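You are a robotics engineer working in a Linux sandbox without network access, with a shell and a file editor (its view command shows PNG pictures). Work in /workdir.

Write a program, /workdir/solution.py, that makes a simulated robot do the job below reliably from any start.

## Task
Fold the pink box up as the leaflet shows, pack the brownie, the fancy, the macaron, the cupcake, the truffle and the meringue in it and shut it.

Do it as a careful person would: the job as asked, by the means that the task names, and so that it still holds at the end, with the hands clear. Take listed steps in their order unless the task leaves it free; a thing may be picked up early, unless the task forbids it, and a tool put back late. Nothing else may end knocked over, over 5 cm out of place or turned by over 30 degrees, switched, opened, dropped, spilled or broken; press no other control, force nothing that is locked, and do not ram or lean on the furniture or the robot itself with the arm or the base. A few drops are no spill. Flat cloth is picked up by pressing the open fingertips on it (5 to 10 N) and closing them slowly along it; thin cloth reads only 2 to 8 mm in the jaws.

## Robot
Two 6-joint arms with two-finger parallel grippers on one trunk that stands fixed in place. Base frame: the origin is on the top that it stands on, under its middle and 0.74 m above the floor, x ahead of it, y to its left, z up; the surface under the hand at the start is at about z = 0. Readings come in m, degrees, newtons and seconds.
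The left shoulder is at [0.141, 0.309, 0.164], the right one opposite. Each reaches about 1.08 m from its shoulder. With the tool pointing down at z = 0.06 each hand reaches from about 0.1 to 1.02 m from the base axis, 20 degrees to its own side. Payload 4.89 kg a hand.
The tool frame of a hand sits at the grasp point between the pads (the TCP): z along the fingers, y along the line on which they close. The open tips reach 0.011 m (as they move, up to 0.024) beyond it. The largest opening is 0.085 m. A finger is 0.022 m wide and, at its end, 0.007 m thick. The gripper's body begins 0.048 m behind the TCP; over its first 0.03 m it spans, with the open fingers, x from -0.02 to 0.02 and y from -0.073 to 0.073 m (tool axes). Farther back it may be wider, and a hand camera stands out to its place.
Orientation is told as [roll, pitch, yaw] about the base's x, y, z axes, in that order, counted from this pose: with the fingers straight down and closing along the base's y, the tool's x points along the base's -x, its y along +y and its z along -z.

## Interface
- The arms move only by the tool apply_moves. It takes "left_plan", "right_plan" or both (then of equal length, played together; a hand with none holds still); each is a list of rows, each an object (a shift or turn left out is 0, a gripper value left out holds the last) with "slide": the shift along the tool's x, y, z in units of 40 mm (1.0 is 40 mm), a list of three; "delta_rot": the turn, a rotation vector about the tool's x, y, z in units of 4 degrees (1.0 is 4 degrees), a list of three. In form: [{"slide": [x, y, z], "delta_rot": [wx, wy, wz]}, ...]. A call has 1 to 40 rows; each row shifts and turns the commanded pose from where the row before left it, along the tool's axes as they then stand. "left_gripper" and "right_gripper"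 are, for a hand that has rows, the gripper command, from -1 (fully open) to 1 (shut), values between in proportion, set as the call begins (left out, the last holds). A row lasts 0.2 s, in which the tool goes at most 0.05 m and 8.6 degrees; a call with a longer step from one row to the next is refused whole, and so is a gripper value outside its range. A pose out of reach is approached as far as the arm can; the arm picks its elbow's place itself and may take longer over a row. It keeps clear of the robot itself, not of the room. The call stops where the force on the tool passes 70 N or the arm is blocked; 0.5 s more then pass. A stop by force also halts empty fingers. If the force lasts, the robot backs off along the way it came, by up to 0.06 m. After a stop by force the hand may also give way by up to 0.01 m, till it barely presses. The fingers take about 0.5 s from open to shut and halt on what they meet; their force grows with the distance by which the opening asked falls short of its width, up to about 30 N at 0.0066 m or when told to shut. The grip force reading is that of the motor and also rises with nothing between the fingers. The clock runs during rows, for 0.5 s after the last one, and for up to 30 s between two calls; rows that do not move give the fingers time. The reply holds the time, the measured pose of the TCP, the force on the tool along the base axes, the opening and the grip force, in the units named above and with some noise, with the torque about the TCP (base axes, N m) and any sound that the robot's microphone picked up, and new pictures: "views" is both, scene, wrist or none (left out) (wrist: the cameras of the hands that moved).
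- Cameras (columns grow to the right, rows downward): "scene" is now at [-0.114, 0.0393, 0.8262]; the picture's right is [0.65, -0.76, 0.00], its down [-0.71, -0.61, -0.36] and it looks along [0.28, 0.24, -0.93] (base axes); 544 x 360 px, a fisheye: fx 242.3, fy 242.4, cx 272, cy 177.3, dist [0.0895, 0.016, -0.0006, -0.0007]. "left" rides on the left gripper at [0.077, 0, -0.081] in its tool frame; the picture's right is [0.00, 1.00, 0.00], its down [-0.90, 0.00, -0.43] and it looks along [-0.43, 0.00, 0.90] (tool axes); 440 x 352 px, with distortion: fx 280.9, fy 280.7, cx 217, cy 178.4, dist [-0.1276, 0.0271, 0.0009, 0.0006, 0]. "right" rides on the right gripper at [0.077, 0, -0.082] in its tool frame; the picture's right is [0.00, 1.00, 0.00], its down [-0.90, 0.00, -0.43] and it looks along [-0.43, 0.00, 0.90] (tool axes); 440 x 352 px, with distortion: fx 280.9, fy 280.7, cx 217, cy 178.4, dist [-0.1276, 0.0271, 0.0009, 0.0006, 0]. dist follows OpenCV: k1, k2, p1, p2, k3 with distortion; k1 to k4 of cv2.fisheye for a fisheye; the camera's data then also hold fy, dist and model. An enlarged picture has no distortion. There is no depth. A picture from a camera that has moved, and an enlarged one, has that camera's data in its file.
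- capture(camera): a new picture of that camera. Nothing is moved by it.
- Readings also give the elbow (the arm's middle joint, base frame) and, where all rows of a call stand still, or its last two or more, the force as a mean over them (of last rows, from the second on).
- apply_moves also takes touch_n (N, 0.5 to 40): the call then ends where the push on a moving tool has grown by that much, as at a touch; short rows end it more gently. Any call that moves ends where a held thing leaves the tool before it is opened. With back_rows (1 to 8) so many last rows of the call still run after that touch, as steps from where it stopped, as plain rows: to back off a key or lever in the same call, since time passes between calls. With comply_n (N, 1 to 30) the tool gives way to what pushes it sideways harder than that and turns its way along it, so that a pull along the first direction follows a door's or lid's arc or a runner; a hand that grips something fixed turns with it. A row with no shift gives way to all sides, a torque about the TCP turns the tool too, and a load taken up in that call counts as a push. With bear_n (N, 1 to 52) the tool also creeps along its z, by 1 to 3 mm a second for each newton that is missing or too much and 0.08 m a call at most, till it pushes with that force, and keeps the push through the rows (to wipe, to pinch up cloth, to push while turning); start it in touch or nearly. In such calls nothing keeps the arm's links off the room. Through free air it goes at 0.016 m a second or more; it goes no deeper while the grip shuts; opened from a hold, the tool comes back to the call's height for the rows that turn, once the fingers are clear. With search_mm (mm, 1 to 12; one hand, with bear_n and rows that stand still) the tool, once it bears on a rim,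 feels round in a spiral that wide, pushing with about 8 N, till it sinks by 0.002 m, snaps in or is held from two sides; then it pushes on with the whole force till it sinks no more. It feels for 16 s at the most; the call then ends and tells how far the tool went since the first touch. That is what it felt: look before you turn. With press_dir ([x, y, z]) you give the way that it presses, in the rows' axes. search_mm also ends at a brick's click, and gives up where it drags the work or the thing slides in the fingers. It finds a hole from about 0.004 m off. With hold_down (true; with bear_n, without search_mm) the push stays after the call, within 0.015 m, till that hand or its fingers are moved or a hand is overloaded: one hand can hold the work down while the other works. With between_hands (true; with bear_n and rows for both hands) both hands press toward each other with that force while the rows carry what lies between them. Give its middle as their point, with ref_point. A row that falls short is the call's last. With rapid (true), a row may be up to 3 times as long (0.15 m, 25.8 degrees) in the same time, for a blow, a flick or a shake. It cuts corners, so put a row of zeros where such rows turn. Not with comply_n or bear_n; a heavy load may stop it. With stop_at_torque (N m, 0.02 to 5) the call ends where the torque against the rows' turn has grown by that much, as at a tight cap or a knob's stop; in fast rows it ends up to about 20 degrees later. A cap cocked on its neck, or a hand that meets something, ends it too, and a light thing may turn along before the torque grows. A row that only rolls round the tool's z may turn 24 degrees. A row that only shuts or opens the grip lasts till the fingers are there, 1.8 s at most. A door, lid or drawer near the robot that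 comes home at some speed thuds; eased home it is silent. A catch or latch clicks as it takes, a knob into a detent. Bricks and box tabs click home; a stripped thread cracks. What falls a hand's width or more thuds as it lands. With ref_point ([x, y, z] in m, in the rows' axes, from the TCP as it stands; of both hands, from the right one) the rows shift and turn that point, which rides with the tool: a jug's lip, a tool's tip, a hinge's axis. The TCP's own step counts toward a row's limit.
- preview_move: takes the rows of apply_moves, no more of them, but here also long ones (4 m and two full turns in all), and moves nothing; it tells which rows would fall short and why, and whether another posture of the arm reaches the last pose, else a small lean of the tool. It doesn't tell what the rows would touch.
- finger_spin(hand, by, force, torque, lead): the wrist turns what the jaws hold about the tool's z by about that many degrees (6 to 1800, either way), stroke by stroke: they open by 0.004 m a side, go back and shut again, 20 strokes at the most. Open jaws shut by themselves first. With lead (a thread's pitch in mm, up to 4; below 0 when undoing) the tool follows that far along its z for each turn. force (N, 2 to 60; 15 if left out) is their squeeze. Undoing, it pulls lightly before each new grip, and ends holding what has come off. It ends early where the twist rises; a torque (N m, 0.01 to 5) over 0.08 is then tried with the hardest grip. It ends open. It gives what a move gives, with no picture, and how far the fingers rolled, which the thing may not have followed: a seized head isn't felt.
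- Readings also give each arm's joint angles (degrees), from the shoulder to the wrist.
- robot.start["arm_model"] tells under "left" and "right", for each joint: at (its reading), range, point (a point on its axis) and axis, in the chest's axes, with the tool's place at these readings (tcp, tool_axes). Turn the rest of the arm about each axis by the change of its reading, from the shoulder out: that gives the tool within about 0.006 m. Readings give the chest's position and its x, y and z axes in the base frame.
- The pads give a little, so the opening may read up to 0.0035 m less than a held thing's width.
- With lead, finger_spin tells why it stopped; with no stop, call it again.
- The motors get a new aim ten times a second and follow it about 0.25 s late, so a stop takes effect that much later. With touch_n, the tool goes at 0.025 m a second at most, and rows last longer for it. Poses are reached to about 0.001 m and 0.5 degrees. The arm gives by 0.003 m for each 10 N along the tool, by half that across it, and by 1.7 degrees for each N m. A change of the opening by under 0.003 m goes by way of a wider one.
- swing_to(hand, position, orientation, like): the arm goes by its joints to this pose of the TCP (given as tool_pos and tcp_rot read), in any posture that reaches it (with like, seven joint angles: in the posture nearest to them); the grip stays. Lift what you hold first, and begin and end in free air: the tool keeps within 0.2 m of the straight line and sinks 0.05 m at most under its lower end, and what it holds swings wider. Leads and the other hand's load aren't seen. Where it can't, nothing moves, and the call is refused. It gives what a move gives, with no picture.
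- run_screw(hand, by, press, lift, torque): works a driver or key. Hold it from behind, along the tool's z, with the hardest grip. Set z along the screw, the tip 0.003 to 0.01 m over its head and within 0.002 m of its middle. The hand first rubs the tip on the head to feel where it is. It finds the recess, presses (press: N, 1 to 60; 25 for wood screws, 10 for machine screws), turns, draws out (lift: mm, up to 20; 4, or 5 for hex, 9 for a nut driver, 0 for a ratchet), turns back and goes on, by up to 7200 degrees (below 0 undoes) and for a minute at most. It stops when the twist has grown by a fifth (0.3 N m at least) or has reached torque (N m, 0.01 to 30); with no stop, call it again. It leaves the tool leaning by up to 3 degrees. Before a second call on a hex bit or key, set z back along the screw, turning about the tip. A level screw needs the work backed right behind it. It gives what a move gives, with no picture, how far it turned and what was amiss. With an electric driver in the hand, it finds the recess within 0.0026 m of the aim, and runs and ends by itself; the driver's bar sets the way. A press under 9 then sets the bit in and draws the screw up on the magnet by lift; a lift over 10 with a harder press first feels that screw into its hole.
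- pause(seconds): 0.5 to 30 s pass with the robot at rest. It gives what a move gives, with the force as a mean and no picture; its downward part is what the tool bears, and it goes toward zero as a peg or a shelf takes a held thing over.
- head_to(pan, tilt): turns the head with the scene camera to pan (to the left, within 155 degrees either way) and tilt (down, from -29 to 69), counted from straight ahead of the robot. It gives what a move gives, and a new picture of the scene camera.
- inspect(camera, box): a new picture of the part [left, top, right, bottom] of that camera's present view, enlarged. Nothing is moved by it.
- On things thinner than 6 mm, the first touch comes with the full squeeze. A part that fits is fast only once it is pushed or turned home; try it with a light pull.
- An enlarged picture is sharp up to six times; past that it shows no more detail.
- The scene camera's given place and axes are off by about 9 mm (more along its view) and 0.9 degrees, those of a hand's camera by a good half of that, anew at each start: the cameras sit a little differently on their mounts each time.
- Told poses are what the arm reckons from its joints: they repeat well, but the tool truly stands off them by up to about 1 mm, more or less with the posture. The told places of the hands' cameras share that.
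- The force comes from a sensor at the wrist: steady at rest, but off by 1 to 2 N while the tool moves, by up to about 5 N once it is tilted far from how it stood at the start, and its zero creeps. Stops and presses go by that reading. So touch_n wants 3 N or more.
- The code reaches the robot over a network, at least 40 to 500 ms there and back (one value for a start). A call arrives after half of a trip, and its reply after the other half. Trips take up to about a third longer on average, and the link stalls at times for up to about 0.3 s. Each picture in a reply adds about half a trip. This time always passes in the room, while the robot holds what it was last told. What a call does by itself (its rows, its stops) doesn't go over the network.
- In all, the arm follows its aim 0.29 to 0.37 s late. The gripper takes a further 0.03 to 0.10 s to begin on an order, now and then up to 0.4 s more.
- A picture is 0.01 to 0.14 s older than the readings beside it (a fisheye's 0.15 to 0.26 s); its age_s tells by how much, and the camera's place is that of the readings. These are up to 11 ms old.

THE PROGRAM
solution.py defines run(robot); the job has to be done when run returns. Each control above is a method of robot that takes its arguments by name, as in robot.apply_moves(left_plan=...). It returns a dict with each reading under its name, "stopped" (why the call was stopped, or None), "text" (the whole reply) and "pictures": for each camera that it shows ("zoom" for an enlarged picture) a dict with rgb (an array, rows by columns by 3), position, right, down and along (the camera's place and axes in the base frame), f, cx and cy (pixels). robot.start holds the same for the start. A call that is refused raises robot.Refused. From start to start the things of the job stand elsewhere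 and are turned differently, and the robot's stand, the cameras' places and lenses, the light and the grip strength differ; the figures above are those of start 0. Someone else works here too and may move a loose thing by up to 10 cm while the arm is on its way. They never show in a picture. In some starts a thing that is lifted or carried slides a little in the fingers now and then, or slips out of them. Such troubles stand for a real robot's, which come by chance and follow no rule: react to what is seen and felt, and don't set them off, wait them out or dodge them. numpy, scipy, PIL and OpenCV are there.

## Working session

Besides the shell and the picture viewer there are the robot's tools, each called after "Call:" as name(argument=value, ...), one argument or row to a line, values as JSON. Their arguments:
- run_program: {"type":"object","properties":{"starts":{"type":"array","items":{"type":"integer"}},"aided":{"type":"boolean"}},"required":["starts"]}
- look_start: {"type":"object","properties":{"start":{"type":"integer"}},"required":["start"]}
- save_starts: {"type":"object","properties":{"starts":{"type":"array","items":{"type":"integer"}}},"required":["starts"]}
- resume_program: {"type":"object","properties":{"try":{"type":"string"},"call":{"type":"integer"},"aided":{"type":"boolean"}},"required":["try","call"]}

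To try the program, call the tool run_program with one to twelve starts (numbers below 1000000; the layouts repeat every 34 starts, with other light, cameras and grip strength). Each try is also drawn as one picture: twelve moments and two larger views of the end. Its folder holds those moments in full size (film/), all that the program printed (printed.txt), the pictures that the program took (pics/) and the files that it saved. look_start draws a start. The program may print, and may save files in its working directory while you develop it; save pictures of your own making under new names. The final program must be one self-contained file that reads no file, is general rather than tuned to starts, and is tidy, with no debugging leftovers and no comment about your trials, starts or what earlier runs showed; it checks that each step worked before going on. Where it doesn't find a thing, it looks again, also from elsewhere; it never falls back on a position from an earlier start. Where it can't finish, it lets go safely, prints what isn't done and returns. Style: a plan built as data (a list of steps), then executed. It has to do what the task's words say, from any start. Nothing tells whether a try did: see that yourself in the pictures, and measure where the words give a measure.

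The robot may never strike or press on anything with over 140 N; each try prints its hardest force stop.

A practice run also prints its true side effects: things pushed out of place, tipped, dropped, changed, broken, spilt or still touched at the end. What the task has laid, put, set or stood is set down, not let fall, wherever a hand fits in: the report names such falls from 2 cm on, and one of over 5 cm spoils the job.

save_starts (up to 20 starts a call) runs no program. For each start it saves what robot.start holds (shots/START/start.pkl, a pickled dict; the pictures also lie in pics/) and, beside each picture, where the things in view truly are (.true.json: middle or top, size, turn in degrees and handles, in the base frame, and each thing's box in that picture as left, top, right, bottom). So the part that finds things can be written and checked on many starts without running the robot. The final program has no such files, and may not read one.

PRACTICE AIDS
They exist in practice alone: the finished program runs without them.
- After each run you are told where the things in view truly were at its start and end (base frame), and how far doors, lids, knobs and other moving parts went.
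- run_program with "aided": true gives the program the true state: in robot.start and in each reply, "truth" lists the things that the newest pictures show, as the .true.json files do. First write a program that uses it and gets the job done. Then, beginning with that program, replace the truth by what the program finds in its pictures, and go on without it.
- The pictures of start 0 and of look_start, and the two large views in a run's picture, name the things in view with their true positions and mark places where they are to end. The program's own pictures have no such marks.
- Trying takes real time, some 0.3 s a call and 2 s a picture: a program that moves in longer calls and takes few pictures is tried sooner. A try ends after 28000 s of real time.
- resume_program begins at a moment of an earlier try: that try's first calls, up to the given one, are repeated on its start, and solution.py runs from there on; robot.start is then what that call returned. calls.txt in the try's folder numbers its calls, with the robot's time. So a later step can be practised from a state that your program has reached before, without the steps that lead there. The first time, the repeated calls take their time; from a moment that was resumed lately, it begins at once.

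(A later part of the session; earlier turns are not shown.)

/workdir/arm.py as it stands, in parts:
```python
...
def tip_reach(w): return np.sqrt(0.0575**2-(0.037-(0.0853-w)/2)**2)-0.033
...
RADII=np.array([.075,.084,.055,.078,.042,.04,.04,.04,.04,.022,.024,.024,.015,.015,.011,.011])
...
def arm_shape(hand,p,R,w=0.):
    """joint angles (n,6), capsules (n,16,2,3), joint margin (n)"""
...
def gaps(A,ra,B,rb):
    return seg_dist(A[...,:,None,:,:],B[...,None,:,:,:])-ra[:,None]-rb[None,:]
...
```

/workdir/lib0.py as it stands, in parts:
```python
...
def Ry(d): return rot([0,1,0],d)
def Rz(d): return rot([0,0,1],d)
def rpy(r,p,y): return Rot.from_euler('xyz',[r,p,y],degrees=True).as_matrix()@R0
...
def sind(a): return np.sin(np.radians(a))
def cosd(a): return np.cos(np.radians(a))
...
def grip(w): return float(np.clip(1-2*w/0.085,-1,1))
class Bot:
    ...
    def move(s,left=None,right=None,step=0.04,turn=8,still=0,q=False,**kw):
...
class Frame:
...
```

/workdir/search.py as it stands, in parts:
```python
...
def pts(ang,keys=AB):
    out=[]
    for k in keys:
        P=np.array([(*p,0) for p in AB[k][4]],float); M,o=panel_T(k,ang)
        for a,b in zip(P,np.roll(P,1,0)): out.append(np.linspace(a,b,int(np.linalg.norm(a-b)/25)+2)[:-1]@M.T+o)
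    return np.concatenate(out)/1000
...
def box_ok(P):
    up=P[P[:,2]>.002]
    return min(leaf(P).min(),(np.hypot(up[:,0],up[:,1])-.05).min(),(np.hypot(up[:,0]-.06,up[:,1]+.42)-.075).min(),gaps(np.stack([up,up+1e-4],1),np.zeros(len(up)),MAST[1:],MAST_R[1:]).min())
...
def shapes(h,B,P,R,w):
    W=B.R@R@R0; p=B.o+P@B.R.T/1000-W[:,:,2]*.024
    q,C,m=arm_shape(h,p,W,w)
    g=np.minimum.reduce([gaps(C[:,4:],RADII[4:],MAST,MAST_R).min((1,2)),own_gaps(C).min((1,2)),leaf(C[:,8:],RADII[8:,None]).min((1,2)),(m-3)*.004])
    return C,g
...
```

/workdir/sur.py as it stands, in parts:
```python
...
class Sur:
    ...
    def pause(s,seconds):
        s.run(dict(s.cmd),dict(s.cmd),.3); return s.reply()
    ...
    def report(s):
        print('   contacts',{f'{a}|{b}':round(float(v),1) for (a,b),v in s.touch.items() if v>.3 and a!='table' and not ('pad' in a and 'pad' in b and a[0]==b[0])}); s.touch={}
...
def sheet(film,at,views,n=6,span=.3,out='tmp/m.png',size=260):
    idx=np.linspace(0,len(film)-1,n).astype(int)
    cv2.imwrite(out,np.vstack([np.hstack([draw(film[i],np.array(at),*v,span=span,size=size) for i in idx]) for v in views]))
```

```bash
cd /workdir && cat sur.py && cat e1.py && cat tmp/s1.py && cat cam.py && cat mont.py
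```

```text
"""My own rough stand-in for the box and two floating hands (design aid only)."""
import numpy as np, mujoco, cv2
from scipy.spatial.transform import Rotation as Rot
import arm
R0=np.diag([-1.,1,-1]); TH=1.6
def mir(P): return [(-x,y) for x,y in P][::-1]
FE=[(103.5,77.3),(152.5,77.3),(152.5,116),(142,136),(103.5,136)]
BE=[(103.5,-78.5),(103.5,-137),(142,-137),(152.5,-118),(152.5,-78.5)]
WG=[(97.5,-138),(97.5,-279),(141.5,-263),(141.5,-186),(128,-159),(116,-146),(105,-140)]
def rc(x0,x1,y0,y1): return [(x0,y0),(x1,y0),(x1,y1),(x0,y1)]
# name,parent,pivot,axis,poly,len
PARTS=[('base',None,(0,0),None,rc(-101,101,-80,79),0),
('left side','base',(101,0),(0,-1,0),rc(101,153.5,-78.5,77.3),156),('right side','base',(-101,0),(0,1,0),rc(-153.5,-101,-78.5,77.3),156),
('left front ear','left side',(127,77.3),(1,0,0),FE,49),('right front ear','right side',(-127,77.3),(1,0,0),mir(FE),49),
('left back ear','left side',(127,-78.3),(-1,0,0),BE,49),('right back ear','right side',(-127,-78.3),(-1,0,0),mir(BE),49),
('front wall','base',(0,79.3),(1,0,0),rc(-101,101,79.3,131.7),202),('wall top','front wall',(0,131.7),(1,0,0),rc(-99,99,131.7,135.9),200),
('inner wall','wall top',(0,135.9),(1,0,0),[(-99,135.9),(99,135.9),(96,186),(-96,186)],198),
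('back wall','base',(0,-80),(-1,0,0),rc(-101,101,-132,-80),202),('lid','back wall',(0,-132),(-1,0,0),rc(-97.5,97.5,-284,-132),195),
('left lid wing','lid',(97.5,-208),(0,-1,0),WG,141),('right lid wing','lid',(-97.5,-208),(0,1,0),mir(WG),141),
('lid flap','lid',(0,-284),(-1,0,0),[(-93,-284),(-82,-328),(82,-328),(93,-284)],186)]
SWEETS={'brownie':('box',(.023,.017,.011),(75,42,35)),'fancy':('box',(.02,.02,.012),(225,200,120)),'macaron':('cylinder',(.0205,.0115),(160,195,140)),'cupcake':('cylinder',(.02,.0185),(230,160,190)),'truffle':('cylinder',(.0155,.0135),(80,40,30)),'meringue':('cylinder',(.02,.0155),(235,225,220))}
def xml(box,mu,cc,sweets):
    A='';
    def body(n,pp):
        nonlocal A
        _,_,pv,ax,poly,L=[p for p in PARTS if p[0]==n][0]
        v=' '.join(f'{(x-pv[0])/1000} {(y-pv[1])/1000} {z*TH/2000}' for x,y in poly for z in (-1,1))
        A+=f'<mesh name="{n}" vertex="{v}"/>'
        if ax is None: s=f'<body name="{n}" pos="{box[0]} {box[1]} {TH/2000}" euler="0 0 {box[2]}"><freejoint/>'
        else: s=f'<body name="{n}" pos="{(pv[0]-pp[0])/1000} {(pv[1]-pp[1])/1000} 0"><joint name="{n}" axis="{ax[0]} {ax[1]} {ax[2]}" armature="2e-5" damping="{L*2e-5}" stiffness="1" range="-90 175" frictionloss="{L*2e-5}"/>'
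        P=np.array(poly)-pv
        if len(poly)==4 and len(set(P[:,0]))==2: g=f'type="box" pos="{P[:,0].mean()/1000} {P[:,1].mean()/1000} 0" size="{np.ptp(P[:,0])/2000} {np.ptp(P[:,1])/2000} {TH/2000}"'
        else: g=f'type="mesh" mesh="{n}"'
        s+=f'<geom name="{n}" {g} density="250" friction="{cc}"/>'
        return s+''.join(body(p[0],pv) for p in PARTS if p[1]==n)+'</body>'
    b=body('base',None); H=''
    for h in ('left','right'):
        H+=f'<body name="{h}" gravcomp="1">'+''.join(f'<joint name="{h}{i}" type="slide" axis="{a}" stiffness="{k}" damping="250" armature="3"/>' for i,(a,k) in enumerate((('1 0 0',5000),('0 1 0',5000),('0 0 1',3000))))+f'<joint name="{h}r" type="ball" stiffness="150" damping="5" armature=".04"/>'
        H+=f'<geom name="{h} body" type="box" size=".036 .036 .04" pos="0 0 -.145" mass=".01"/><geom name="{h} palm" type="box" size=".02 .04 .03" pos="0 0 -.08" mass=".01"/><geom name="{h} cam" type="box" size=".018 .02 .017" pos=".082 0 -.101" mass=".001"/><geom name="{h} back" type="box" size=".012 .016 .019" pos="-.043 0 -.104" mass=".001"/>'
        for s in (1,-1):
            H+=f'<body gravcomp="1"><joint name="{h}f{s}" type="slide" axis="0 {s} 0" stiffness="9000" damping="60" armature=".1"/><joint name="{h}z{s}" type="slide" axis="0 0 1" stiffness="40000" damping="300" armature=".5"/>'
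            H+=f'<geom name="{h} pad{s}" type="box" size=".011 .0034 .019" pos="0 {s*.0034} -.019" mass=".02" friction="{mu}" priority="1"/><geom name="{h} plate{s}" type="box" size=".009 .003 .02" pos="0 {s*.0098} -.026" mass=".01"/>'
            H+=f'<geom name="{h} knuckle{s}" type="box" size=".015 .015 .009" pos="0 {s*.017} -.050" mass=".01"/><geom name="{h} link{s}" type="box" size=".018 .008 .024" pos="0 {s*.039} -.07" euler="{s*33} 0 0" mass=".01"/></body>'
        H+='</body>'
    S=''.join(f'<body name="{n}" pos="{p[0]} {p[1]} {SWEETS[n][1][-1]}" euler="0 0 {p[2]}"><freejoint/><geom name="{n}" type="{SWEETS[n][0]}" size="{" ".join(map(str,SWEETS[n][1]))}" mass=".02" friction=".6" condim="4"/></body>' for n,p in sweets.items())
    return f'<mujoco><option timestep="0.002" cone="elliptic" impratio="10" integrator="implicitfast"/><default><geom solref=".004 1" solimp=".98 .999 .0005"/></default><asset>{A}</asset><worldbody><geom name="table" type="plane" size="1 1 1" friction=".55" priority="2"/>{b}{H}{S}</worldbody><equality><joint name="l1" joint1="front wall" polycoef="1.5708 0 0 0 0" active="false" solref=".004 1"/><joint name="l2" joint1="wall top" polycoef="1.5708 0 0 0 0" active="false" solref=".004 1" solimp=".99 .999 .001"/><joint name="l3" joint1="inner wall" polycoef="1.5708 0 0 0 0" active="false" solref=".004 1" solimp=".99 .999 .001"/></equality></mujoco>'
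class Refused(Exception): pass
class Sur:
    Refused=Refused
    def __init__(s,box,mu=.7,cc=.4,sweets={},left=(.4,.4,.3),right=(.5,-.1,.3),keep=.55):
        s.m=m=mujoco.MjModel.from_xml_string(xml(box,mu,cc,sweets)); s.d=mujoco.MjData(m); s.keep=keep; s.sweets=sweets
        s.J=np.array([m.joint(p[0]).id for p in PARTS[1:]]); s.Q=m.jnt_qposadr[s.J]; s.L=np.array([p[5] for p in PARTS[1:]])/1000
        s.mx=np.zeros(len(s.J)); s.rest=np.zeros(len(s.J))
        s.cmd={'left':(np.array(left),R0),'right':(np.array(right),R0)}; s.w={'left':.085,'right':.085}; s.wc=dict(s.w); s.touch={}; s.film=[]; s.filming=0; s.sound=False; s.off={'left':np.zeros(3),'right':np.zeros(3)}
        s.adr={h:(m.joint(h+'0').qposadr[0],[m.joint(f'{h}f{k}').qposadr[0] for k in (1,-1)]) for h in s.w}
        for h in s.cmd: s.aim(h,*s.cmd[h],jump=True)
        s.tick(10); s.start=s.reply()
    def set_angles(s,**a):
        for k,v in a.items():
            i=[''.join(w[0] for w in p[0].split()) for p in PARTS[1:]].index(k); s.mx[i]=v; s.rest[i]=s.keep*(v-12); s.d.qpos[s.Q[i]]=np.radians(s.rest[i])
    def aim(s,h,p,R,jump=False):
        a,f=s.adr[h]; q=np.zeros(4); mujoco.mju_mat2Quat(q,np.ascontiguousarray(R).ravel())
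        for t in [s.m.qpos_spring]+([s.d.qpos] if jump else []):
            t[a:a+3]=p+s.off[h]; t[a+3:a+7]=q
            for k in f: t[k]=s.w[h]/2; t[k+1]=arm.tip_reach(max(s.opening(h) if not jump else s.w[h],0))
    def opening(s,h): return s.d.qpos[s.adr[h][1]].sum()
    def tick(s,n):
        a=np.degrees(s.d.qpos[s.Q]); s.mx=np.maximum(s.mx,np.abs(a)); el=np.maximum(12,s.mx-s.keep*(s.mx-12))
        s.rest=np.clip(s.rest,a-el,a+el); s.m.qpos_spring[s.Q]=np.radians(s.rest); s.m.jnt_stiffness[s.J]=s.L*(.38+.0015*s.mx)/np.radians(el)
        mujoco.mj_step(s.m,s.d,n)
        if not s.d.eq_active[0]:
            b=s.d.body('base'); w=s.d.body('inner wall'); t=b.xmat.reshape(3,3).T@(w.xpos+w.xmat.reshape(3,3)@[0,.052,0]-b.xpos)
            if abs(t[1]-.0751)<.002 and abs(t[2])<.003: s.d.eq_active[:]=1; s.sound=True
    def pose(s,h):
        b=s.d.body(h); return b.xpos.copy()-s.off[h],b.xmat.reshape(3,3).copy()
    def force(s,h):
        a=s.adr[h][0]; v=s.m.joint(h+'0').dofadr[0]; return s.d.qfrc_constraint[v:v+3].copy()
    def run(s,A,Bp,T,touch=None):
        n=max(1,int(round(T/.01))); dR={h:Rot.from_rotvec(Rot.from_matrix(A[h][1].T@Bp[h][1]).as_rotvec()/n).as_matrix() for h in A}; R={h:A[h][1] for h in A}
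        for i in range(n):
            for h in A:
                R[h]=R[h]@dR[h]; s.w[h]+=np.clip(max(s.wc[h],s.opening(h)-.0066)-s.w[h],-.0017,.0017)
                s.cmd[h]=(A[h][0]+(Bp[h][0]-A[h][0])*(i+1)/n,R[h]); s.aim(h,*s.cmd[h])
            s.tick(5)
            if touch and any(np.linalg.norm(s.force(h)-f)>touch[0] for h,f in touch[1].items()): return True
        for i,c in enumerate(s.d.contact):
            k=(s.m.geom(c.geom1).name,s.m.geom(c.geom2).name); f=np.zeros(6); mujoco.mj_contactForce(s.m,s.d,i,f); s.touch[k]=max(s.touch.get(k,0),f[0])
        if s.filming: s.film.append(s.polys())
    def apply_moves(s,left_plan=None,right_plan=None,left_gripper=None,right_gripper=None,views=None,touch_n=None,**k):
        P={'left':left_plan,'right':right_plan}; stopped=None
        for h,g in (('left',left_gripper),('right',right_gripper)):
            if g is not None:
                assert P[h]; s.wc[h]=(1-g)/2*.085 if g<1 else -.005
        n=len(left_plan or right_plan); assert 1<=n<=40
        touch=(touch_n,{h:s.force(h) for h in P if P[h]}) if touch_n else None
        for i in range(n):
            A=dict(s.cmd); Bp=dict(A); T=.2
            for h in P:
                if P[h]:
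                    d=np.array(P[h][i].get('slide',[0,0,0]))*.04; w=np.array(P[h][i].get('delta_rot',[0,0,0]))*4.
                    if np.linalg.norm(d)>.0501 or np.linalg.norm(w)>(24 if np.abs(d).max()+np.abs(w[:2]).max()<1e-9 else 8.601): raise Refused('step')
                    Bp[h]=(A[h][0]+A[h][1]@d,A[h][1]@Rot.from_rotvec(np.radians(w)).as_matrix())
                    if touch: T=max(T,np.linalg.norm(d)/.025)
            if s.run(A,Bp,T,touch): stopped='the force on the tool changed by as much as was asked'; break
            s.row_done()
            if max(np.linalg.norm(s.force(h)) for h in P)>70: stopped='force'; break
        s.run(dict(s.cmd),dict(s.cmd),.3); s.d.time+=.45
        return s.reply(stopped,views,[h for h in P if P[h]])
    def row_done(s): pass
    def pause(s,seconds):
        s.run(dict(s.cmd),dict(s.cmd),.3); return s.reply()
    def reply(s,stopped=None,views=None,moved=()):
        r={'stopped':stopped,'text':'sound: a click' if s.sound else 'time_s','time_s':s.d.time,'pictures':{}}; s.sound=False
        for h in s.w:
            p,R=s.pose(h); r[h+'_tool_pos']=p.round(4).tolist(); r[h+'_tcp_rot']=Rot.from_matrix(R@R0).as_euler('xyz',degrees=True).round(1).tolist(); r[h+'_wrist_force']=s.force(h).round(1).tolist(); r[h+'_opening']=max(0,s.opening(h)); r[h+'_grasp_force']=max(0,(s.opening(h)-s.w[h])*4500)
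        def thing(n,k):
            b=s.d.body(k); M=b.xmat.reshape(3,3)
            return {'name':n,'centre':b.xpos.round(3).tolist(),'yaw':np.degrees(np.arctan2(M[1,0],M[0,0]))+(180 if k=='base' else 0),'tilt':round(np.degrees(np.arccos(min(1,M[2,2]))))}
        r['truth']=[thing('pink box','base')]+[thing(n,n) for n in s.sweets]+[{'name':'pink box '+p[0],'now':np.degrees(s.d.qpos[q])} for p,q in zip(PARTS[1:],s.Q)]
        return r
    def polys(s):
        out=[]
        def prism(P,z0,z1,o,M,col):
            lo=np.array([(x,y,z0) for x,y in P])@M.T+o; hi=np.array([(x,y,z1) for x,y in P])@M.T+o
            out.extend([(lo,col),(hi,col)]+[(np.array([lo[i-1],lo[i],hi[i],hi[i-1]]),col) for i in range(len(P))])
        for n,_,pv,_,poly,_ in PARTS:
            b=s.d.body(n); prism((np.array(poly)-pv)/1000,-TH/2000,TH/2000,b.xpos.copy(),b.xmat.reshape(3,3).copy(),n)
        for g in range(s.m.ngeom):
            n=s.m.geom(g).name; z=s.m.geom_size[g]; o=s.d.geom_xpos[g].copy(); M=s.d.geom_xmat[g].reshape(3,3).copy()
            if n in SWEETS and SWEETS[n][0]!='box': prism([(z[0]*np.cos(t),z[0]*np.sin(t)) for t in np.arange(16)*np.pi/8],-z[1],z[1],o,M,n)
            elif n!='table' and n not in [p[0] for p in PARTS]: prism(rc(-z[0],z[0],-z[1],z[1]),-z[2],z[2],o,M,n)
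        return out
    def report(s):
        print('   contacts',{f'{a}|{b}':round(float(v),1) for (a,b),v in s.touch.items() if v>.3 and a!='table' and not ('pad' in a and 'pad' in b and a[0]==b[0])}); s.touch={}
def draw(polys,at,az,el,span=.3,size=300):
    a,e=np.radians([az,el]); z=-np.array([np.cos(a)*np.cos(e),np.sin(a)*np.cos(e),np.sin(e)]); x=np.array([-np.sin(a),np.cos(a),0]); y=np.cross(z,x)
    im=np.full((size,size,3),235,np.uint8); Z=np.full((size,size),1e9); U,V=np.meshgrid(np.arange(size),np.arange(size))
    for P,n in polys:
        Q=(P-at)@np.array([x,y,z]).T*size/span+size/2; N=np.cross(Q[1]-Q[0],Q[2]-Q[1]); N/=np.linalg.norm(N)+1e-12
        if abs(N[2])<.02: continue
        m=np.zeros((size,size),np.uint8); pts=[(Q[:,:2]*16).astype(np.int32)]; cv2.fillPoly(m,pts,1,shift=4); cv2.polylines(m,pts,True,2,shift=4)
        k=np.nonzero(m); d=np.clip(Q[0,2]-(N[0]*(k[1]-Q[0,0])+N[1]*(k[0]-Q[0,1]))/N[2],Q[:,2].min(),Q[:,2].max()); ok=d<Z[k]; k=(k[0][ok],k[1][ok]); Z[k]=d[ok]
        col=np.array(SWEETS[n][2][::-1] if n in SWEETS else (90,200,255) if 'ear' in n else (230,160,220) if 'wing' in n or 'flap' in n or 'inner' in n else (170,150,240) if n in [p[0] for p in PARTS] else (150,120,100) if n[0]=='l' else (100,140,100))
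        im[k]=(col*(.6+.4*abs(N@[.3,.4,.866])))[None]*np.where(m[k]==2,.6,1)[:,None]
    return im
def sheet(film,at,views,n=6,span=.3,out='tmp/m.png',size=260):
    idx=np.linspace(0,len(film)-1,n).astype(int)
    cv2.imwrite(out,np.vstack([np.hstack([draw(film[i],np.array(at),*v,span=span,size=size) for i in idx]) for v in views]))
import re
def run(robot):
    b=Bot(robot); rng=np.random.default_rng(0); data=[]
    def rnd(t): 
        a=rng.uniform(0,360); return rot([cosd(a),sind(a),0],rng.uniform(0,t))
    def probe(h,n,lo,hi,y0):
        o='left' if h=='right' else 'right'; O=arm_shape(o,*b.pose(o))[1]; k=0
        while k<n:
            tgt=(rng.uniform(lo,hi),rnd(45)@rpy(0,0,y0+rng.uniform(-150,150)))
            _,P=rows_to(*b.cmd[h],[tgt],step=.004,turn=1)
            q,C,m=arm_shape(h,np.array([x[0] for x in P]),np.array([x[1] for x in P]))
            g=np.minimum.reduce([gaps(C,RADII,O,RADII).min((1,2)),gaps(C,RADII,MAST,MAST_R).min((1,2)),own_gaps(C).min((1,2))])
            if g.min()>-0.0 or g[0]<.06: continue
            i=np.argmax(g<.06); j=np.argmax(g<0)
            if m[:j].min()<2: continue
            idx=np.unique(np.linspace(i,min(len(P)-1,j+3),24).astype(int))
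            W=[P[i//3],P[2*i//3]]+[P[t] for t in idx]
            rows,P2=rows_to(*b.cmd[h],W,step=1,turn=170)
            t=robot.preview_move(**{h+'_plan':rows})['text']; k+=1
            data.append((h,b.pose(o),P2,t))
    b.move(left=[([.35,.2,.2],rpy(0,0,-40))],right=[([.4,-.1,.35],rpy(0,0,0)),([.22,-.15,.06],rpy(0,15,0))],left_gripper=1,right_gripper=1)
    probe('left',45,[0,-.3,.03],[.28,-.05,.1],-60)
    b.move(right=[([.2,-.13,.05],Rx(15)@rpy(0,0,90))])
    probe('left',35,[0.05,-.25,.03],[.28,-.05,.1],-60)
    b.move(right=[([.3,-.08,.15],rpy(0,0,40))],left=[([.45,.35,.3],rpy(0,0,-40))])
    probe('right',45,[-.05,-.35,.03],[.28,.05,.1],50)
    pickle.dump(data,open('probe.pkl','wb'))
import sys; sys.path.insert(0,'/workdir')
from lib0 import *; import sur
S=sur.Sur((0,0,0),left=(0,.25,.2),right=(0,-.1,.2)); S.set_angles(ls=140,rs=140,lfe=160,rfe=160,lbe=160,rbe=160)
b=Bot(S); B=Frame(0,0,0); t0=time.time()
T=(11,0,24.2); RF=Rz(90); RH=Rx(45)@Rz(90)
b.move(left=[B([0,193,30],RF,T),B([0,193,-.7],RF,T)],right=[B([0,-45,40],RH,T),B([0,-45,-2],RH,T)],left_gripper=1,right_gripper=1,step=.02)
S.filming=1
r=49
b.move(left=[B([0,135.9+r,-.7],RF,T)]+[B([0,135.9+r*cosd(a)-a*.01,r*sind(a)],RF,T) for a in range(5,61,5)],step=.01)
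b.move(left=[B([0,195,40],RF,T),B([0,195,2],RF,T)])
R=Rx(-25)@RF
for y,z in ((175,10),(150,25),(125,45),(100,65),(80,80),(60,85),(45,75),(38,60),(38,45),(45,30),(55,20),(70,15)):
    b.move(left=[B([0,y,z],RF,T)],step=.01)
S.report(); print(time.time()-t0)
sur.sheet(S.film,(0,.09,.05),[(0,0),(-40,35)],span=.28)
import numpy as np, cv2, json
def load(f):
    c=json.load(open(f[:-4]+'.json')); c['rgb']=cv2.imread(f)[:,:,::-1].copy(); return c
def project(c,P):
    P=np.asarray(P,float); d=P-np.array(c['position'])
    x=d@np.array(c['right']); y=d@np.array(c['down']); z=d@np.array(c['along'])
    z=np.maximum(z,1e-3); a=x/z; b=y/z; k=c.get('dist')
    if c.get('model')=='fisheye':
        r=np.hypot(a,b)+1e-12; t=np.arctan(r); s=t*(1+k[0]*t**2+k[1]*t**4+k[2]*t**6+k[3]*t**8)/r; a,b=a*s,b*s
    elif k is not None:
        r2=a*a+b*b; s=1+k[0]*r2+k[1]*r2**2+k[4]*r2**3
        a,b=a*s+2*k[2]*a*b+k[3]*(r2+2*a*a),b*s+k[2]*(r2+2*b*b)+2*k[3]*a*b
    return np.stack([c['f']*a+c['cx'],c.get('fy',c['f'])*b+c['cy']],-1)
def rect(c,o,th,xr,yr,res,z=0.002):
    X,Y=np.meshgrid(np.arange(xr[1],xr[0],-res),np.arange(yr[1],yr[0],-res),indexing='ij')
    t=np.radians(th); P=np.stack([o[0]+X*np.cos(t)-Y*np.sin(t),o[1]+X*np.sin(t)+Y*np.cos(t),X*0+z],-1)
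    uv=project(c,P).astype(np.float32)
    return cv2.remap(c['rgb'],uv[...,0],uv[...,1],cv2.INTER_CUBIC)
def grid(im,xr,yr,res,step=0.05):
    im=im.copy()
    for x in np.arange(np.ceil(xr[0]/step),xr[1]/step)*step:
        r=int(round((xr[1]-x)/res)); im[min(r,len(im)-1),::4]=(0,0,255); cv2.putText(im,f'{x*1000:.0f}',(0,r),0,.4,(255,255,0))
    for y in np.arange(np.ceil(yr[0]/step),yr[1]/step)*step:
        r=int(round((yr[1]-y)/res)); im[::4,min(r,im.shape[1]-1)]=(0,0,255); cv2.putText(im,f'{y*1000:.0f}',(r,10),0,.4,(255,255,0))
    return im
import sys,cv2,numpy as np
# mont.py out cols [scale] files...
out=sys.argv[1]; cols=int(sys.argv[2]); sc=float(sys.argv[3]); fs=sys.argv[4:]
ims=[cv2.imread(f) for f in fs]
ims=[cv2.resize(i,None,fx=sc,fy=sc,interpolation=cv2.INTER_CUBIC if sc>1 else cv2.INTER_AREA) for i in ims]
H=max(i.shape[0] for i in ims);W=max(i.shape[1] for i in ims)
rows=(len(ims)+cols-1)//cols
M=np.zeros((rows*H,cols*W,3),np.uint8)
for k,i in enumerate(ims):
    cv2.putText(i,fs[k].split('/')[-1][:-4],(3,14),cv2.FONT_HERSHEY_SIMPLEX,0.5,(0,255,255),1)
    M[k//cols*H:k//cols*H+i.shape[0],k%cols*W:k%cols*W+i.shape[1]]=i
cv2.imwrite(out,M)
```

View /workdir/start0/pics/000_scene.png

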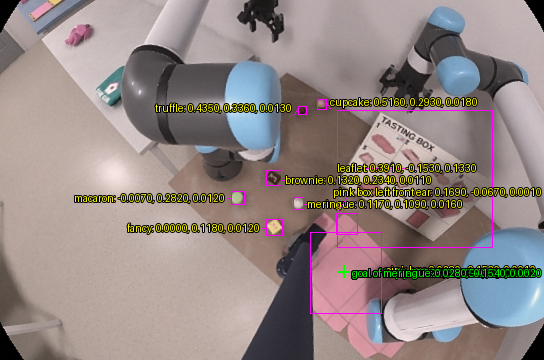

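```bash
cd /workdir && ls runs && cat search.py && cat runs/016_start3/calls.txt | tail -30 && ls tmp | head -80
```

```text
002_start1
003_start11
005_start11
006_start11
007_start3
008_start3
009_start3
010_start3
011_start3
012_start3
013_start3
014_start3
015_start3
016_start3
017_start3
018_start3
import sys,itertools,pickle
from lib0 import *; from arm import *; from sur import PARTS
AB={''.join(w[0] for w in p[0].split()):p for p in PARTS}
def panel_T(k,ang):
    n,par,pv,ax,poly,_=AB[k]
    if par is None: return I,np.zeros(3)
    M,o=panel_T(''.join(w[0] for w in par.split()),ang); Q=rot(ax,ang.get(k,0)); p=np.array([*pv,0.])
    return M@Q,o+M@(p-Q@p)
def pts(ang,keys=AB):
    out=[]
    for k in keys:
        P=np.array([(*p,0) for p in AB[k][4]],float); M,o=panel_T(k,ang)
        for a,b in zip(P,np.roll(P,1,0)): out.append(np.linspace(a,b,int(np.linalg.norm(a-b)/25)+2)[:-1]@M.T+o)
    return np.concatenate(out)/1000
LX=.28
def leaf(P,r=0): return np.minimum((LX-P[...,0]+.65*P[...,2])*.84,9)-r
def box_ok(P):
    up=P[P[:,2]>.002]
    return min(leaf(P).min(),(np.hypot(up[:,0],up[:,1])-.05).min(),(np.hypot(up[:,0]-.06,up[:,1]+.42)-.075).min(),gaps(np.stack([up,up+1e-4],1),np.zeros(len(up)),MAST[1:],MAST_R[1:]).min())
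S2=dict(ls=70,rs=70); S3=dict(S2,lfe=80,rfe=80,lbe=80,rbe=80); S5=dict(ls=90,rs=90,lfe=90,rfe=90,lbe=80,rbe=80,fw=90,wt=90,iw=90)
def edge(k,c,n,w,state,holds):
    n=np.array([*n,0.]); t=np.cross([0,0,1],n); a0=np.degrees(np.arctan2(n[1],n[0])); opts=[]
    for cc in c:
      cc=np.array([*cc,0.])
      for yaw in (0,90,180,-90):
        for side in (-40,-25,0,25,40):
            for back in (0,25):
                Ra=Rz(a0)@Rx(side)@Rz(yaw); Rb=Rz(a0)@Ry(back)@Rx(side)@Rz(yaw)
                opts.append(((tuple(cc[:2].tolist()),yaw,side,back),[(cc+n*(w+18)+[0,0,3],Ra),(cc+n*(w*.5+11)+[0,0,45],Ra),(cc-n*25+[0,0,15],Rb)],0,abs(side)*.0002))
    return dict(states=[dict(state,**{k:a}) for a in (8,45,90)],fold=opts,holds=holds)
def ear(k,sx,sy,state):
    opts=[]
    for yaw in (0,90,180,-90):
        for tx,ty in itertools.product((-25,0,25),repeat=2):
            R=Rx(tx)@Ry(ty)@Rz(yaw); opts.append(((yaw,tx,ty),[(np.array([sx*x,sy*y,28.]),R) for x,y in ((138,115),(55,95),(85,40))],0,np.hypot(tx,ty)*.0003))
    return dict(states=[dict(state,**{k:0})],fold=opts,holds=[(-sx*50,-sy*30),(-sx*50,sy*20),(0,-sy*40),(0,-sy*110),(0,-sy*160)])
def front():
    e=edge('iw',[(0,136)],(0,1),50,S3,[(0,-45),(-35,-35),(35,-35)])
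    e['states']=[dict(S3,fw=a,iw=b) for a,b in ((3,8),(40,30),(90,30))]; opts=[]
    for yaw in (0,180):
        for side in (-15,0,15):
            R=Ry(side)@Rz(yaw); opts.append(((yaw,side),[(np.array([0,200,3.]),R),(np.array([0,115,35.]),Rx(-40)@R),(np.array([0,62,25.]),R)],.035,abs(side)*.0004))
    e['fold']=opts; return e
OPS={'ls':edge('ls',[(101,0),(101,50)],(1,0),52,{},[(-50,0),(-50,50),(0,0),(0,50),(0,-40)]),
'rs':edge('rs',[(-101,0),(-101,-50),(-101,50)],(-1,0),52,dict(ls=70),[(60,0),(60,50),(0,0),(30,50)]),
'lfe':ear('lfe',1,1,S2),'rfe':ear('rfe',-1,1,S2),'lbe':ear('lbe',1,-1,S3),'rbe':ear('rbe',-1,-1,S3),'fw':front(),
'llw':edge('llw',[(97.5,-200),(97.5,-245)],(1,0),44,S5,[(x,y) for x in (-70,-20) for y in (-165,-250)]),
'rlw':edge('rlw',[(-97.5,-200),(-97.5,-245)],(-1,0),44,S5,[(x,y) for x in (60,20) for y in (-165,-250)]),
'lf':edge('lf',[(0,-284),(55,-284),(-55,-284)],(0,-1),44,S5,[(x,y) for x in (-55,0,55) for y in (-165,-200)])}
HR=[(t,az,yaw,Rz(az)@Ry(t)@Rz(yaw)) for t in (0,25,45) for az in range(0,360,45) for yaw in ((0,180) if t else (0,))]
def shapes(h,B,P,R,w):
    W=B.R@R@R0; p=B.o+P@B.R.T/1000-W[:,:,2]*.024
    q,C,m=arm_shape(h,p,W,w)
    g=np.minimum.reduce([gaps(C[:,4:],RADII[4:],MAST,MAST_R).min((1,2)),own_gaps(C).min((1,2)),leaf(C[:,8:],RADII[8:,None]).min((1,2)),(m-3)*.004])
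    return C,g
def prep(op):
    BP=np.concatenate([pts(a) for a in op['states']]); op['BP']=BP; up=BP[BP[:,2]>.02]; U=np.stack([up,up+1e-4],1)
    H=[(p,t) for p in op['holds'] for t in HR]; C,_=shapes('left',Frame(0,0,0),np.array([(*p,6) for p,t in H],float),np.array([t[3] for p,t in H]),0)
    ok=gaps(C[:,8:],RADII[8:],U,np.zeros(len(U))).min((1,2))>.003
    op['H']=[x for x,o in zip(H,ok) if o]
def best(op,x,y,th):
    B=Frame(x,y,th); g0=box_ok(op['BP']@B.R.T+B.o)
    if g0<.003: return None
    res=(-1,)
    for f,h in (('left','right'),('right','left')):
        F=op['fold']; CF,gf=shapes(f,B,np.array([p for o in F for p,R in o[1]]),np.array([R for o in F for p,R in o[1]]),F[0][2]); gf=gf.reshape(-1,3).min(1); CF=CF.reshape(-1,3,16,2,3)
        fi=np.nonzero(gf>0)[0]
        if not len(fi): continue
        H=op['H']; CH,gh=shapes(h,B,np.array([(*p,6) for p,t in H],float),np.array([t[3] for p,t in H]),0); hi=np.nonzero(gh>0)[0]
        if not len(hi): continue
        rng=np.random.default_rng(0); fi=rng.permutation(fi)[:14]; hi=rng.permutation(hi)[:20]
        G=gaps(CF[fi][:,None,:,1:14],RADII[1:14],CH[hi][None,:,None,1:14],RADII[1:14]).min((2,3,4)); G=np.minimum(G,np.minimum(gf[fi,None],gh[None,hi]))
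        sc=np.minimum(G,.025)-np.array([F[i][3] for i in fi])[:,None]-np.array([H[j][1][0]*.00005 for j in hi])
        i,j=np.unravel_index(sc.argmax(),sc.shape)
        if sc[i,j]>res[0]: res=(sc[i,j],G[i,j],f,F[fi[i]][0],H[hi[j]][0],H[hi[j]][1][:3])
    return res
if __name__=='__main__':
    for k in sys.argv[1:]:
        op=OPS[k]; prep(op); out={}
        TH=(20,0,-20,-40,-60,-80,-100); XS=np.arange(.19,.06,-.02); YS=np.arange(-.07,-.27,-.02)
        print(k,'th',TH,'y -.07..-.25')
        for x in XS:
            line=f'{x:.2f} '
            for th in TH:
                for y in YS:
                    r=out[round(x,2),round(y,2),th]=best(op,x,y,th)
                    line+='.' if r is None else '-' if r[0]==-1 or r[1]<.002 else (r[2][0] if r[1]<.012 else r[2][0].upper())
                line+='|'
            if set(line[5:])-set('.|'): print(line,flush=True)
        pickle.dump(out,open(f'tmp/map_{k}.pkl','wb'))
1 5.1 s apply_moves
2 9.7 s apply_moves
3 11.5 s apply_moves
4 12.9 s apply_moves
5 14.2 s apply_moves
6 20.0 s apply_moves
7 23.8 s apply_moves
8 24.0 s inspect
9 24.1 s inspect
10 24.3 s inspect
11 24.5 s inspect
12 26.1 s apply_moves
13 30.2 s apply_moves
14 35.5 s apply_moves
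15 37.6 s apply_moves
16 38.5 s apply_moves
17 44.4 s apply_moves
18 46.9 s apply_moves
19 49.0 s apply_moves
20 51.6 s apply_moves
21 53.7 s apply_moves
22 56.3 s apply_moves
23 58.7 s apply_moves
24 61.2 s apply_moves
25 63.6 s apply_moves
26 65.1 s apply_moves
a.txt
b.txt
g.py
m.png
map_fw.pkl
map_lbe.pkl
map_lf.pkl
map_lfe.pkl
map_llw.pkl
map_ls.pkl
map_rbe.pkl
map_rfe.pkl
map_rlw.pkl
map_rs.pkl
pr.py
s1.py
```

```bash
cd /workdir && cat > tmp/one.py <<'E'
import sys; sys.path.insert(0,'/workdir')
from search import *
PARK={'right':arm_shape('right',np.array([.42,-.68,.42]),rpy(0,0,0),.085)[1],'left':arm_shape('left',np.array([.45,.5,.35]),rpy(0,0,0),.085)[1]}
def one(k,cs,n,w,state):
    n=np.array([*n,0.]); a0=np.degrees(np.arctan2(n[1],n[0])); opts=[]
    for c in cs:
        c=np.array([*c,0.])
        for yaw in (90,-90):
            R=lambda t:Rz(a0)@Ry(t)@Rz(yaw)
            opts.append([(c+n*w/2+[0,0,3],R(0),.058),(c+n*w*.35+[0,0,w*.35],R(-45),.05),(c+n*30+[0,0,6],R(27),.025),(c-n*20+[0,0,17],R(-50),0)])
    return opts,np.concatenate([pts(dict(state,**{k:a})) for a in (8,45,90)])
O={'ls':one('ls',[(101,y) for y in(-50,0,50)],(1,0),52,{}),'rs':one('rs',[(-101,y) for y in(-50,0,50)],(-1,0),52,dict(ls=70)),
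'iw':one('iw',[(x,136) for x in(-20,20)],(0,1),50,S3),
'llw':one('llw',[(97.5,-200),(97.5,-250)],(1,0),44,S5),'rlw':one('rlw',[(-97.5,-200),(-97.5,-250)],(-1,0),44,S5),'lf':one('lf',[(x,-284) for x in (-50,0,50)],(0,-1),44,S5)}
for k,(opts,BP) in O.items():
    TH=(20,0,-20,-40,-60,-80,-100); XS=np.arange(.19,.02,-.02); YS=np.arange(-.03,-.27,-.02)
    print(k,TH,'y -.03..-.25')
    for x in XS:
        line=f'{x:.2f} '
        for th in TH:
            for y in YS:
                B=Frame(x,y,th)
                if box_ok(BP@B.R.T+B.o)<.003: line+='.'; continue
                res={}
                for h,o in (('left','right'),('right','left')):
                    g=np.ones(len(opts))
                    for i in range(4):
                        C,gg=shapes(h,B,np.array([p[i][0] for p in opts]),np.array([p[i][1] for p in opts]),opts[0][i][2])
                        g=np.minimum.reduce([g,gg,gaps(C,RADII,PARK[o],RADII).min((1,2))])
                    res[h]=g.max()
                l,r=res['left']>.008,res['right']>.008
                line+='B' if l and r else 'L' if l else 'R' if r else '-'
            line+='|'
        if set(line[5:])-set('.|'): print(line)
E
time python3 tmp/one.py
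```

```text
ls (20, 0, -20, -40, -60, -80, -100) y -.03..-.25
0.11 ............|------------|............|............|............|............|............|
0.09 ............|------------|--RRR-------|............|............|............|............|
0.07 ............|-RRRRRRRR---|--RR-RR--...|-------.....|............|--------....|--------....|
0.05 -RR-BBLLLLLL|-RRRRRRRR---|--RRRRRR....|------......|-------.....|--------....|--------....|
0.03 ----LLLBLL--|-RRRRRRRR---|--RRRR-R....|------......|--------....|---------...|--------....|
rs (20, 0, -20, -40, -60, -80, -100) y -.03..-.25
0.13 ............|........RR..|............|............|............|............|............|
0.11 ............|........RR..|..........--|............|............|............|............|
0.09 ............|........RR--|..........--|............|............|............|............|
0.07 ............|........RR--|............|............|............|-........-..|--..........|
0.05 --RRRRRRR...|.......RR---|............|............|............|-........-..|--..........|
0.03 --RRRRRRRRR-|-RRRRRRRR---|--..........|-...........|-...........|-........-..|--..........|
iw (20, 0, -20, -40, -60, -80, -100) y -.03..-.25
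0.13 ............|..........--|............|............|............|............|............|
0.11 ............|...........-|.......L----|............|............|............|............|
0.09 ............|...........-|.........---|............|............|............|............|
0.07 ............|...........-|............|........LL..|.......-L...|.......---..|........--..|
0.05 ............|-..........-|--..........|-.......LL..|.......LL...|.......---..|........--..|
0.03 -..........-|-..........-|-...........|--..........|--......L...|-......L-L..|-.......--..|
llw (20, 0, -20, -40, -60, -80, -100) y -.03..-.25
0.17 ............|............|............|............|............|--------....|------------|
0.15 ............|............|.-----------|............|....-.......|---------...|------------|
0.13 ............|.....-------|........----|............|....-.......|.....-----..|-..---------|
0.11 ............|......------|..........--|............|.....-......|......----..|......-----.|
0.09 ............|......------|............|............|.....--.....|......-----.|.......----.|
0.07 ............|......------|............|............|......--....|......-----.|.......--R-.|
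0.05 .....------.|......------|............|............|......----..|......-----.|.......--R-.|
0.03 .....-------|............|-...........|-...........|-......----.|-......----.|-......----.|
rlw (20, 0, -20, -40, -60, -80, -100) y -.03..-.25
0.17 ............|............|............|............|............|.......----.|---.......--|
0.15 ............|............|.----------.|............|....--------|......-----.|---.......--|
0.13 ............|............|....--------|...---------|....-------.|.....-----..|-.........--|
0.11 ............|............|......------|....-------.|.....-----..|......----..|.........--.|
0.09 ............|............|.......-----|......-----.|.....-----..|......-----.|........---.|
0.07 ............|......------|.......----.|.......---..|......----..|......-----.|.......----.|
0.05 ............|......------|.......----.|........--..|......----..|......-----.|.......----.|
0.03 ............|......------|-......----.|-.......--..|-......----.|-......--R-.|-......----.|
lf (20, 0, -20, -40, -60, -80, -100) y -.03..-.25
0.17 ............|............|............|............|............|RRRRRRRR---.|---RR-RRRR--|
0.15 ............|............|...........-|............|....RRR-----|RRRRRRRR---.|---RR-RRRR--|
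0.13 ............|..........--|..........--|.........---|....RR-----.|.....RRRR-..|-..RR-R-RR--|
0.11 ............|..........--|..........--|........---.|.....R----..|......RRR-..|......R-RR-.|
0.09 ............|..........--|..........--|......-----.|.....RR---..|......RRR--.|.......-R--.|
0.07 ............|..........--|.........--.|.......---..|......R---..|......RRR--.|.......-R--.|
0.05 .........--.|..........--|.........--.|........--..|......RRR-..|......RRR--.|.......RR--.|
0.03 ..........--|..........--|-.......---.|-.......--..|R......RR--.|R......RR--.|-......RR--.|
real	0m5.865s
user	0m4.520s
sys	0m0.279s
```

```bash
cd /workdir && cat > tmp/s2.py <<'E'
import sys; sys.path.insert(0,'/workdir')
from lib0 import *; import sur, arm
def onefold(b,h,B,c,n,L,yaw,top=141,dwell=0):
    n=np.array([*n,0.]); c=np.array([*c,0.]); a0=np.degrees(np.arctan2(n[1],n[0])); up=np.array([0,0,1.])
    def P(s,z,t,w,off=0):
        """point at 'off' outward of the mid of the tips lies at (s,z); t = lean outward"""
        e=n*cosd(t)-up*sind(t)
        return B(c+n*s+up*z-e*off,Rz(a0)@Ry(t)@Rz(yaw),(0,0,arm.tip_reach(w/1000)*1000))
    def mv(W,w=None,**k):
        if w is not None: k[h+'_gripper']=grip(w/1000)
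        return b.move(**{h:W},**k)
    w0=L+5; w1=L-4
    mv([P(L/2+1,40,1.5,w0)],w0)
    mv([P(L/2+1,-3.5,1.5,w0)],step=.012)
    mv([P(L/2+1,-3.5,1.5,w1+2)],w1,still=1)
    o=-(w1+2)/2-7; s0=L/2+1+o
    mv([P(s0,-3+min(1,-t/10)*1.5,t,w1+2,o) for t in range(-4,-46,-5)])
    s1=L/2+1+(w1+2)/2-L
    mv([P(s1+L*.95+8,12,0,50,25),P(s1+L*.78+2,2,28,30,15)],50)
    mv([P(s1+L*.78,2,28,20,10)],20,still=1)
    r=L*.42
    mv([P(s1+r*cosd(62),1+r*sind(62),28,0)],-5,step=.007,still=1)
    mv([P(s1+r*cosd(a),1+r*sind(a),90-a,0) for a in np.linspace(62,top,11)])
    if dwell: b.r.pause(seconds=dwell)
    mv([P(s1+r*cosd(a),1+r*sind(a),90-a,0) for a in np.linspace(top,80,8)[1:]])
    mv([P(s1+r*cosd(80),1+r*sind(80),10,0),P(s1+15,80,10,0)],25,step=.02)
if __name__=='__main__':
  for mu,err in ((.7,0),(.9,2),(.6,-2)):
    S=sur.Sur((err/1000,0,0),mu=mu,left=(.1,0,.2),right=(0,-.5,.3))
    b=Bot(S); B=Frame(0,0,0); S.filming=1
    onefold(b,'left',B,(101,0),(1,0),52.5,90)
    S.report()
  sur.sheet(S.film[12:],(.1,0,.05),[(-90,0)],span=.22,n=14,size=200)
  im=cv2.imread('tmp/m.png'); cv2.imwrite('tmp/m.png',np.vstack([im[:,:1400],im[:,1400:]]))
E
python3 tmp/s2.py
```

```text
3 L e[0. 0. 0.1] o57.5 F[0.0,0.0,0.0] R F[0.0,0.0,0.0] B[-0.0, 0.0, 0.001] 0 t0 
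5 L e[0. 0. 4.3] o57.5 F[0.0,0.0,12.6] R F[0.0,0.0,0.0] B[0.0, -0.0, 0.001] 0 t0 
6 L e[0.5 0. 4.4] o49.5 F[2.7,0.0,13.1] R F[0.0,0.0,0.0] B[0.0, 0.0, 0.001] -0 t0 
8 L e[0.1 0. 2.1] o48.0 F[0.5,0.0,6.3] R F[0.0,0.0,0.0] B[0.0, 0.0, 0.001] -0 t0 ls=10
11 L e[ 1.1 -0.  3.3] o50.0 F[5.4,-0.0,9.9] R F[0.0,0.0,0.0] B[-0.0, 0.0, 0.001] -0 t0 ls=10
12 L e[-0.2 0.  1. ] o19.7 F[-1.3,0.0,3.1] R F[0.0,0.0,0.0] B[-0.009, -0.001, 0.001] 1 t0 ls=10
14 L e[ 0.4 -0.  1. ] o4.6 F[2.1,-0.0,3.3] R F[0.0,0.0,0.0] B[-0.032, 0.001, 0.001] 0 t0 ls=27
17 L e[-0. 0. -0.] o0.0 F[0.0,0.0,0.0] R F[0.0,0.0,0.0] B[-0.07, -0.006, 0.001] 1 t0 ls=9
21 L e[-0. -0. 0.] o0.0 F[0.0,0.0,0.0] R F[0.0,0.0,0.0] B[-0.07, -0.006, 0.001] 1 t0 ls=10
22 L e[-0. -0. -0.1] o25.0 F[0.0,0.0,0.0] R F[0.0,0.0,0.0] B[-0.07, -0.006, 0.001] 1 t0 ls=10
   contacts {'base|left pad1': 6.6, 'left side|left pad1': 19.0, 'left side|left pad-1': 18.9}
3 L e[0. 0. 0.1] o57.5 F[0.0,0.0,0.0] R F[0.0,0.0,0.0] B[0.002, 0.0, 0.001] 0 t0 
5 L e[0. 0. 4.3] o57.5 F[0.0,0.0,12.6] R F[0.0,0.0,0.0] B[0.002, 0.0, 0.001] 0 t0 
6 L e[0.6 0. 4.4] o49.4 F[3.3,0.0,13.2] R F[0.0,0.0,0.0] B[0.0, -0.0, 0.001] 0 t0 ls=1
8 L e[ 0.1 -0.  2.1] o47.9 F[0.9,-0.0,6.3] R F[0.0,0.0,0.0] B[0.0, -0.0, 0.001] 0 t0 ls=12
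11 L e[ 1.1 -0.  3.3] o50.0 F[5.4,-0.0,9.9] R F[0.0,0.0,0.0] B[-0.0, -0.0, 0.001] 0 t0 ls=12
12 L e[-0.2 0.  1. ] o19.7 F[-1.2,0.0,3.1] R F[0.0,0.0,0.0] B[-0.007, -0.002, 0.001] 1 t0 ls=13
14 L e[0.8 0. 2.9] o6.3 F[3.7,0.1,8.8] R F[0.0,0.0,0.0] B[-0.025, -0.0, 0.001] -0 t0 ls=35
17 L e[-0.3 0. 25.4] o12.6 F[-1.6,0.0,75.8] R F[0.0,0.0,0.0] B[-0.026, -0.0, 0.001] 0 t0 ls=81
18 L e[-38.5  0.  7.1] o13.9 F[15.1,0.1,100.7] R F[0.0,0.0,0.0] B[-0.026, -0.0, 0.001] 0 t0 ls=73
19 L e[-42.  0. -62.2] o33.4 F[28.6,0.1,67.8] R F[0.0,0.0,0.0] B[-0.028, -0.0, 0.001] 0 t0 ls=55
   contacts {'base|left pad1': 6.7, 'left side|left pad1': 34.1, 'left side|left pad-1': 36.7}
3 L e[0. 0. 0.1] o57.5 F[0.0,0.0,0.0] R F[0.0,0.0,0.0] B[-0.002, 0.0, 0.001] 0 t0 
5 L e[0. 0. 4.3] o57.5 F[0.0,0.0,12.6] R F[0.0,0.0,0.0] B[-0.002, -0.0, 0.001] 0 t0 
6 L e[ 0.3 -0.  4.5] o48.9 F[1.3,-0.0,13.4] R F[0.0,0.0,0.0] B[-0.001, 0.0, 0.001] -0 t0 
8 L e[ 0. -0.  2.2] o48.0 F[0.0,-0.0,6.4] R F[0.0,0.0,0.0] B[-0.001, 0.0, 0.001] -0 t0 
11 L e[ 1.1 -0.  3.3] o50.0 F[5.4,-0.0,9.9] R F[0.0,0.0,0.0] B[-0.001, 0.0, 0.001] -0 t0 
12 L e[0.1 0. 1.4] o19.8 F[0.2,0.0,4.3] R F[0.0,0.0,0.0] B[-0.008, -0.001, 0.001] 0 t0 
14 L e[-0. -0. 0.] o0.0 F[0.0,0.0,0.0] R F[0.0,0.0,0.0] B[-0.009, -0.001, 0.001] 0 t0 
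17 L e[-0. 0. -0.] o0.0 F[0.0,0.0,0.0] R F[0.0,0.0,0.0] B[-0.009, -0.001, 0.001] 0 t0 
21 L e[-0. -0. 0.] o0.0 F[0.0,0.0,0.0] R F[0.0,0.0,0.0] B[-0.009, -0.001, 0.001] 0 t0 
22 L e[-0. -0. -0.1] o25.0 F[0.0,0.0,0.0] R F[0.0,0.0,0.0] B[-0.009, -0.001, 0.001] 0 t0 
   contacts {'base|left pad1': 6.7, 'left side|left pad1': 4.0, 'left side|left pad-1': 3.9}
```

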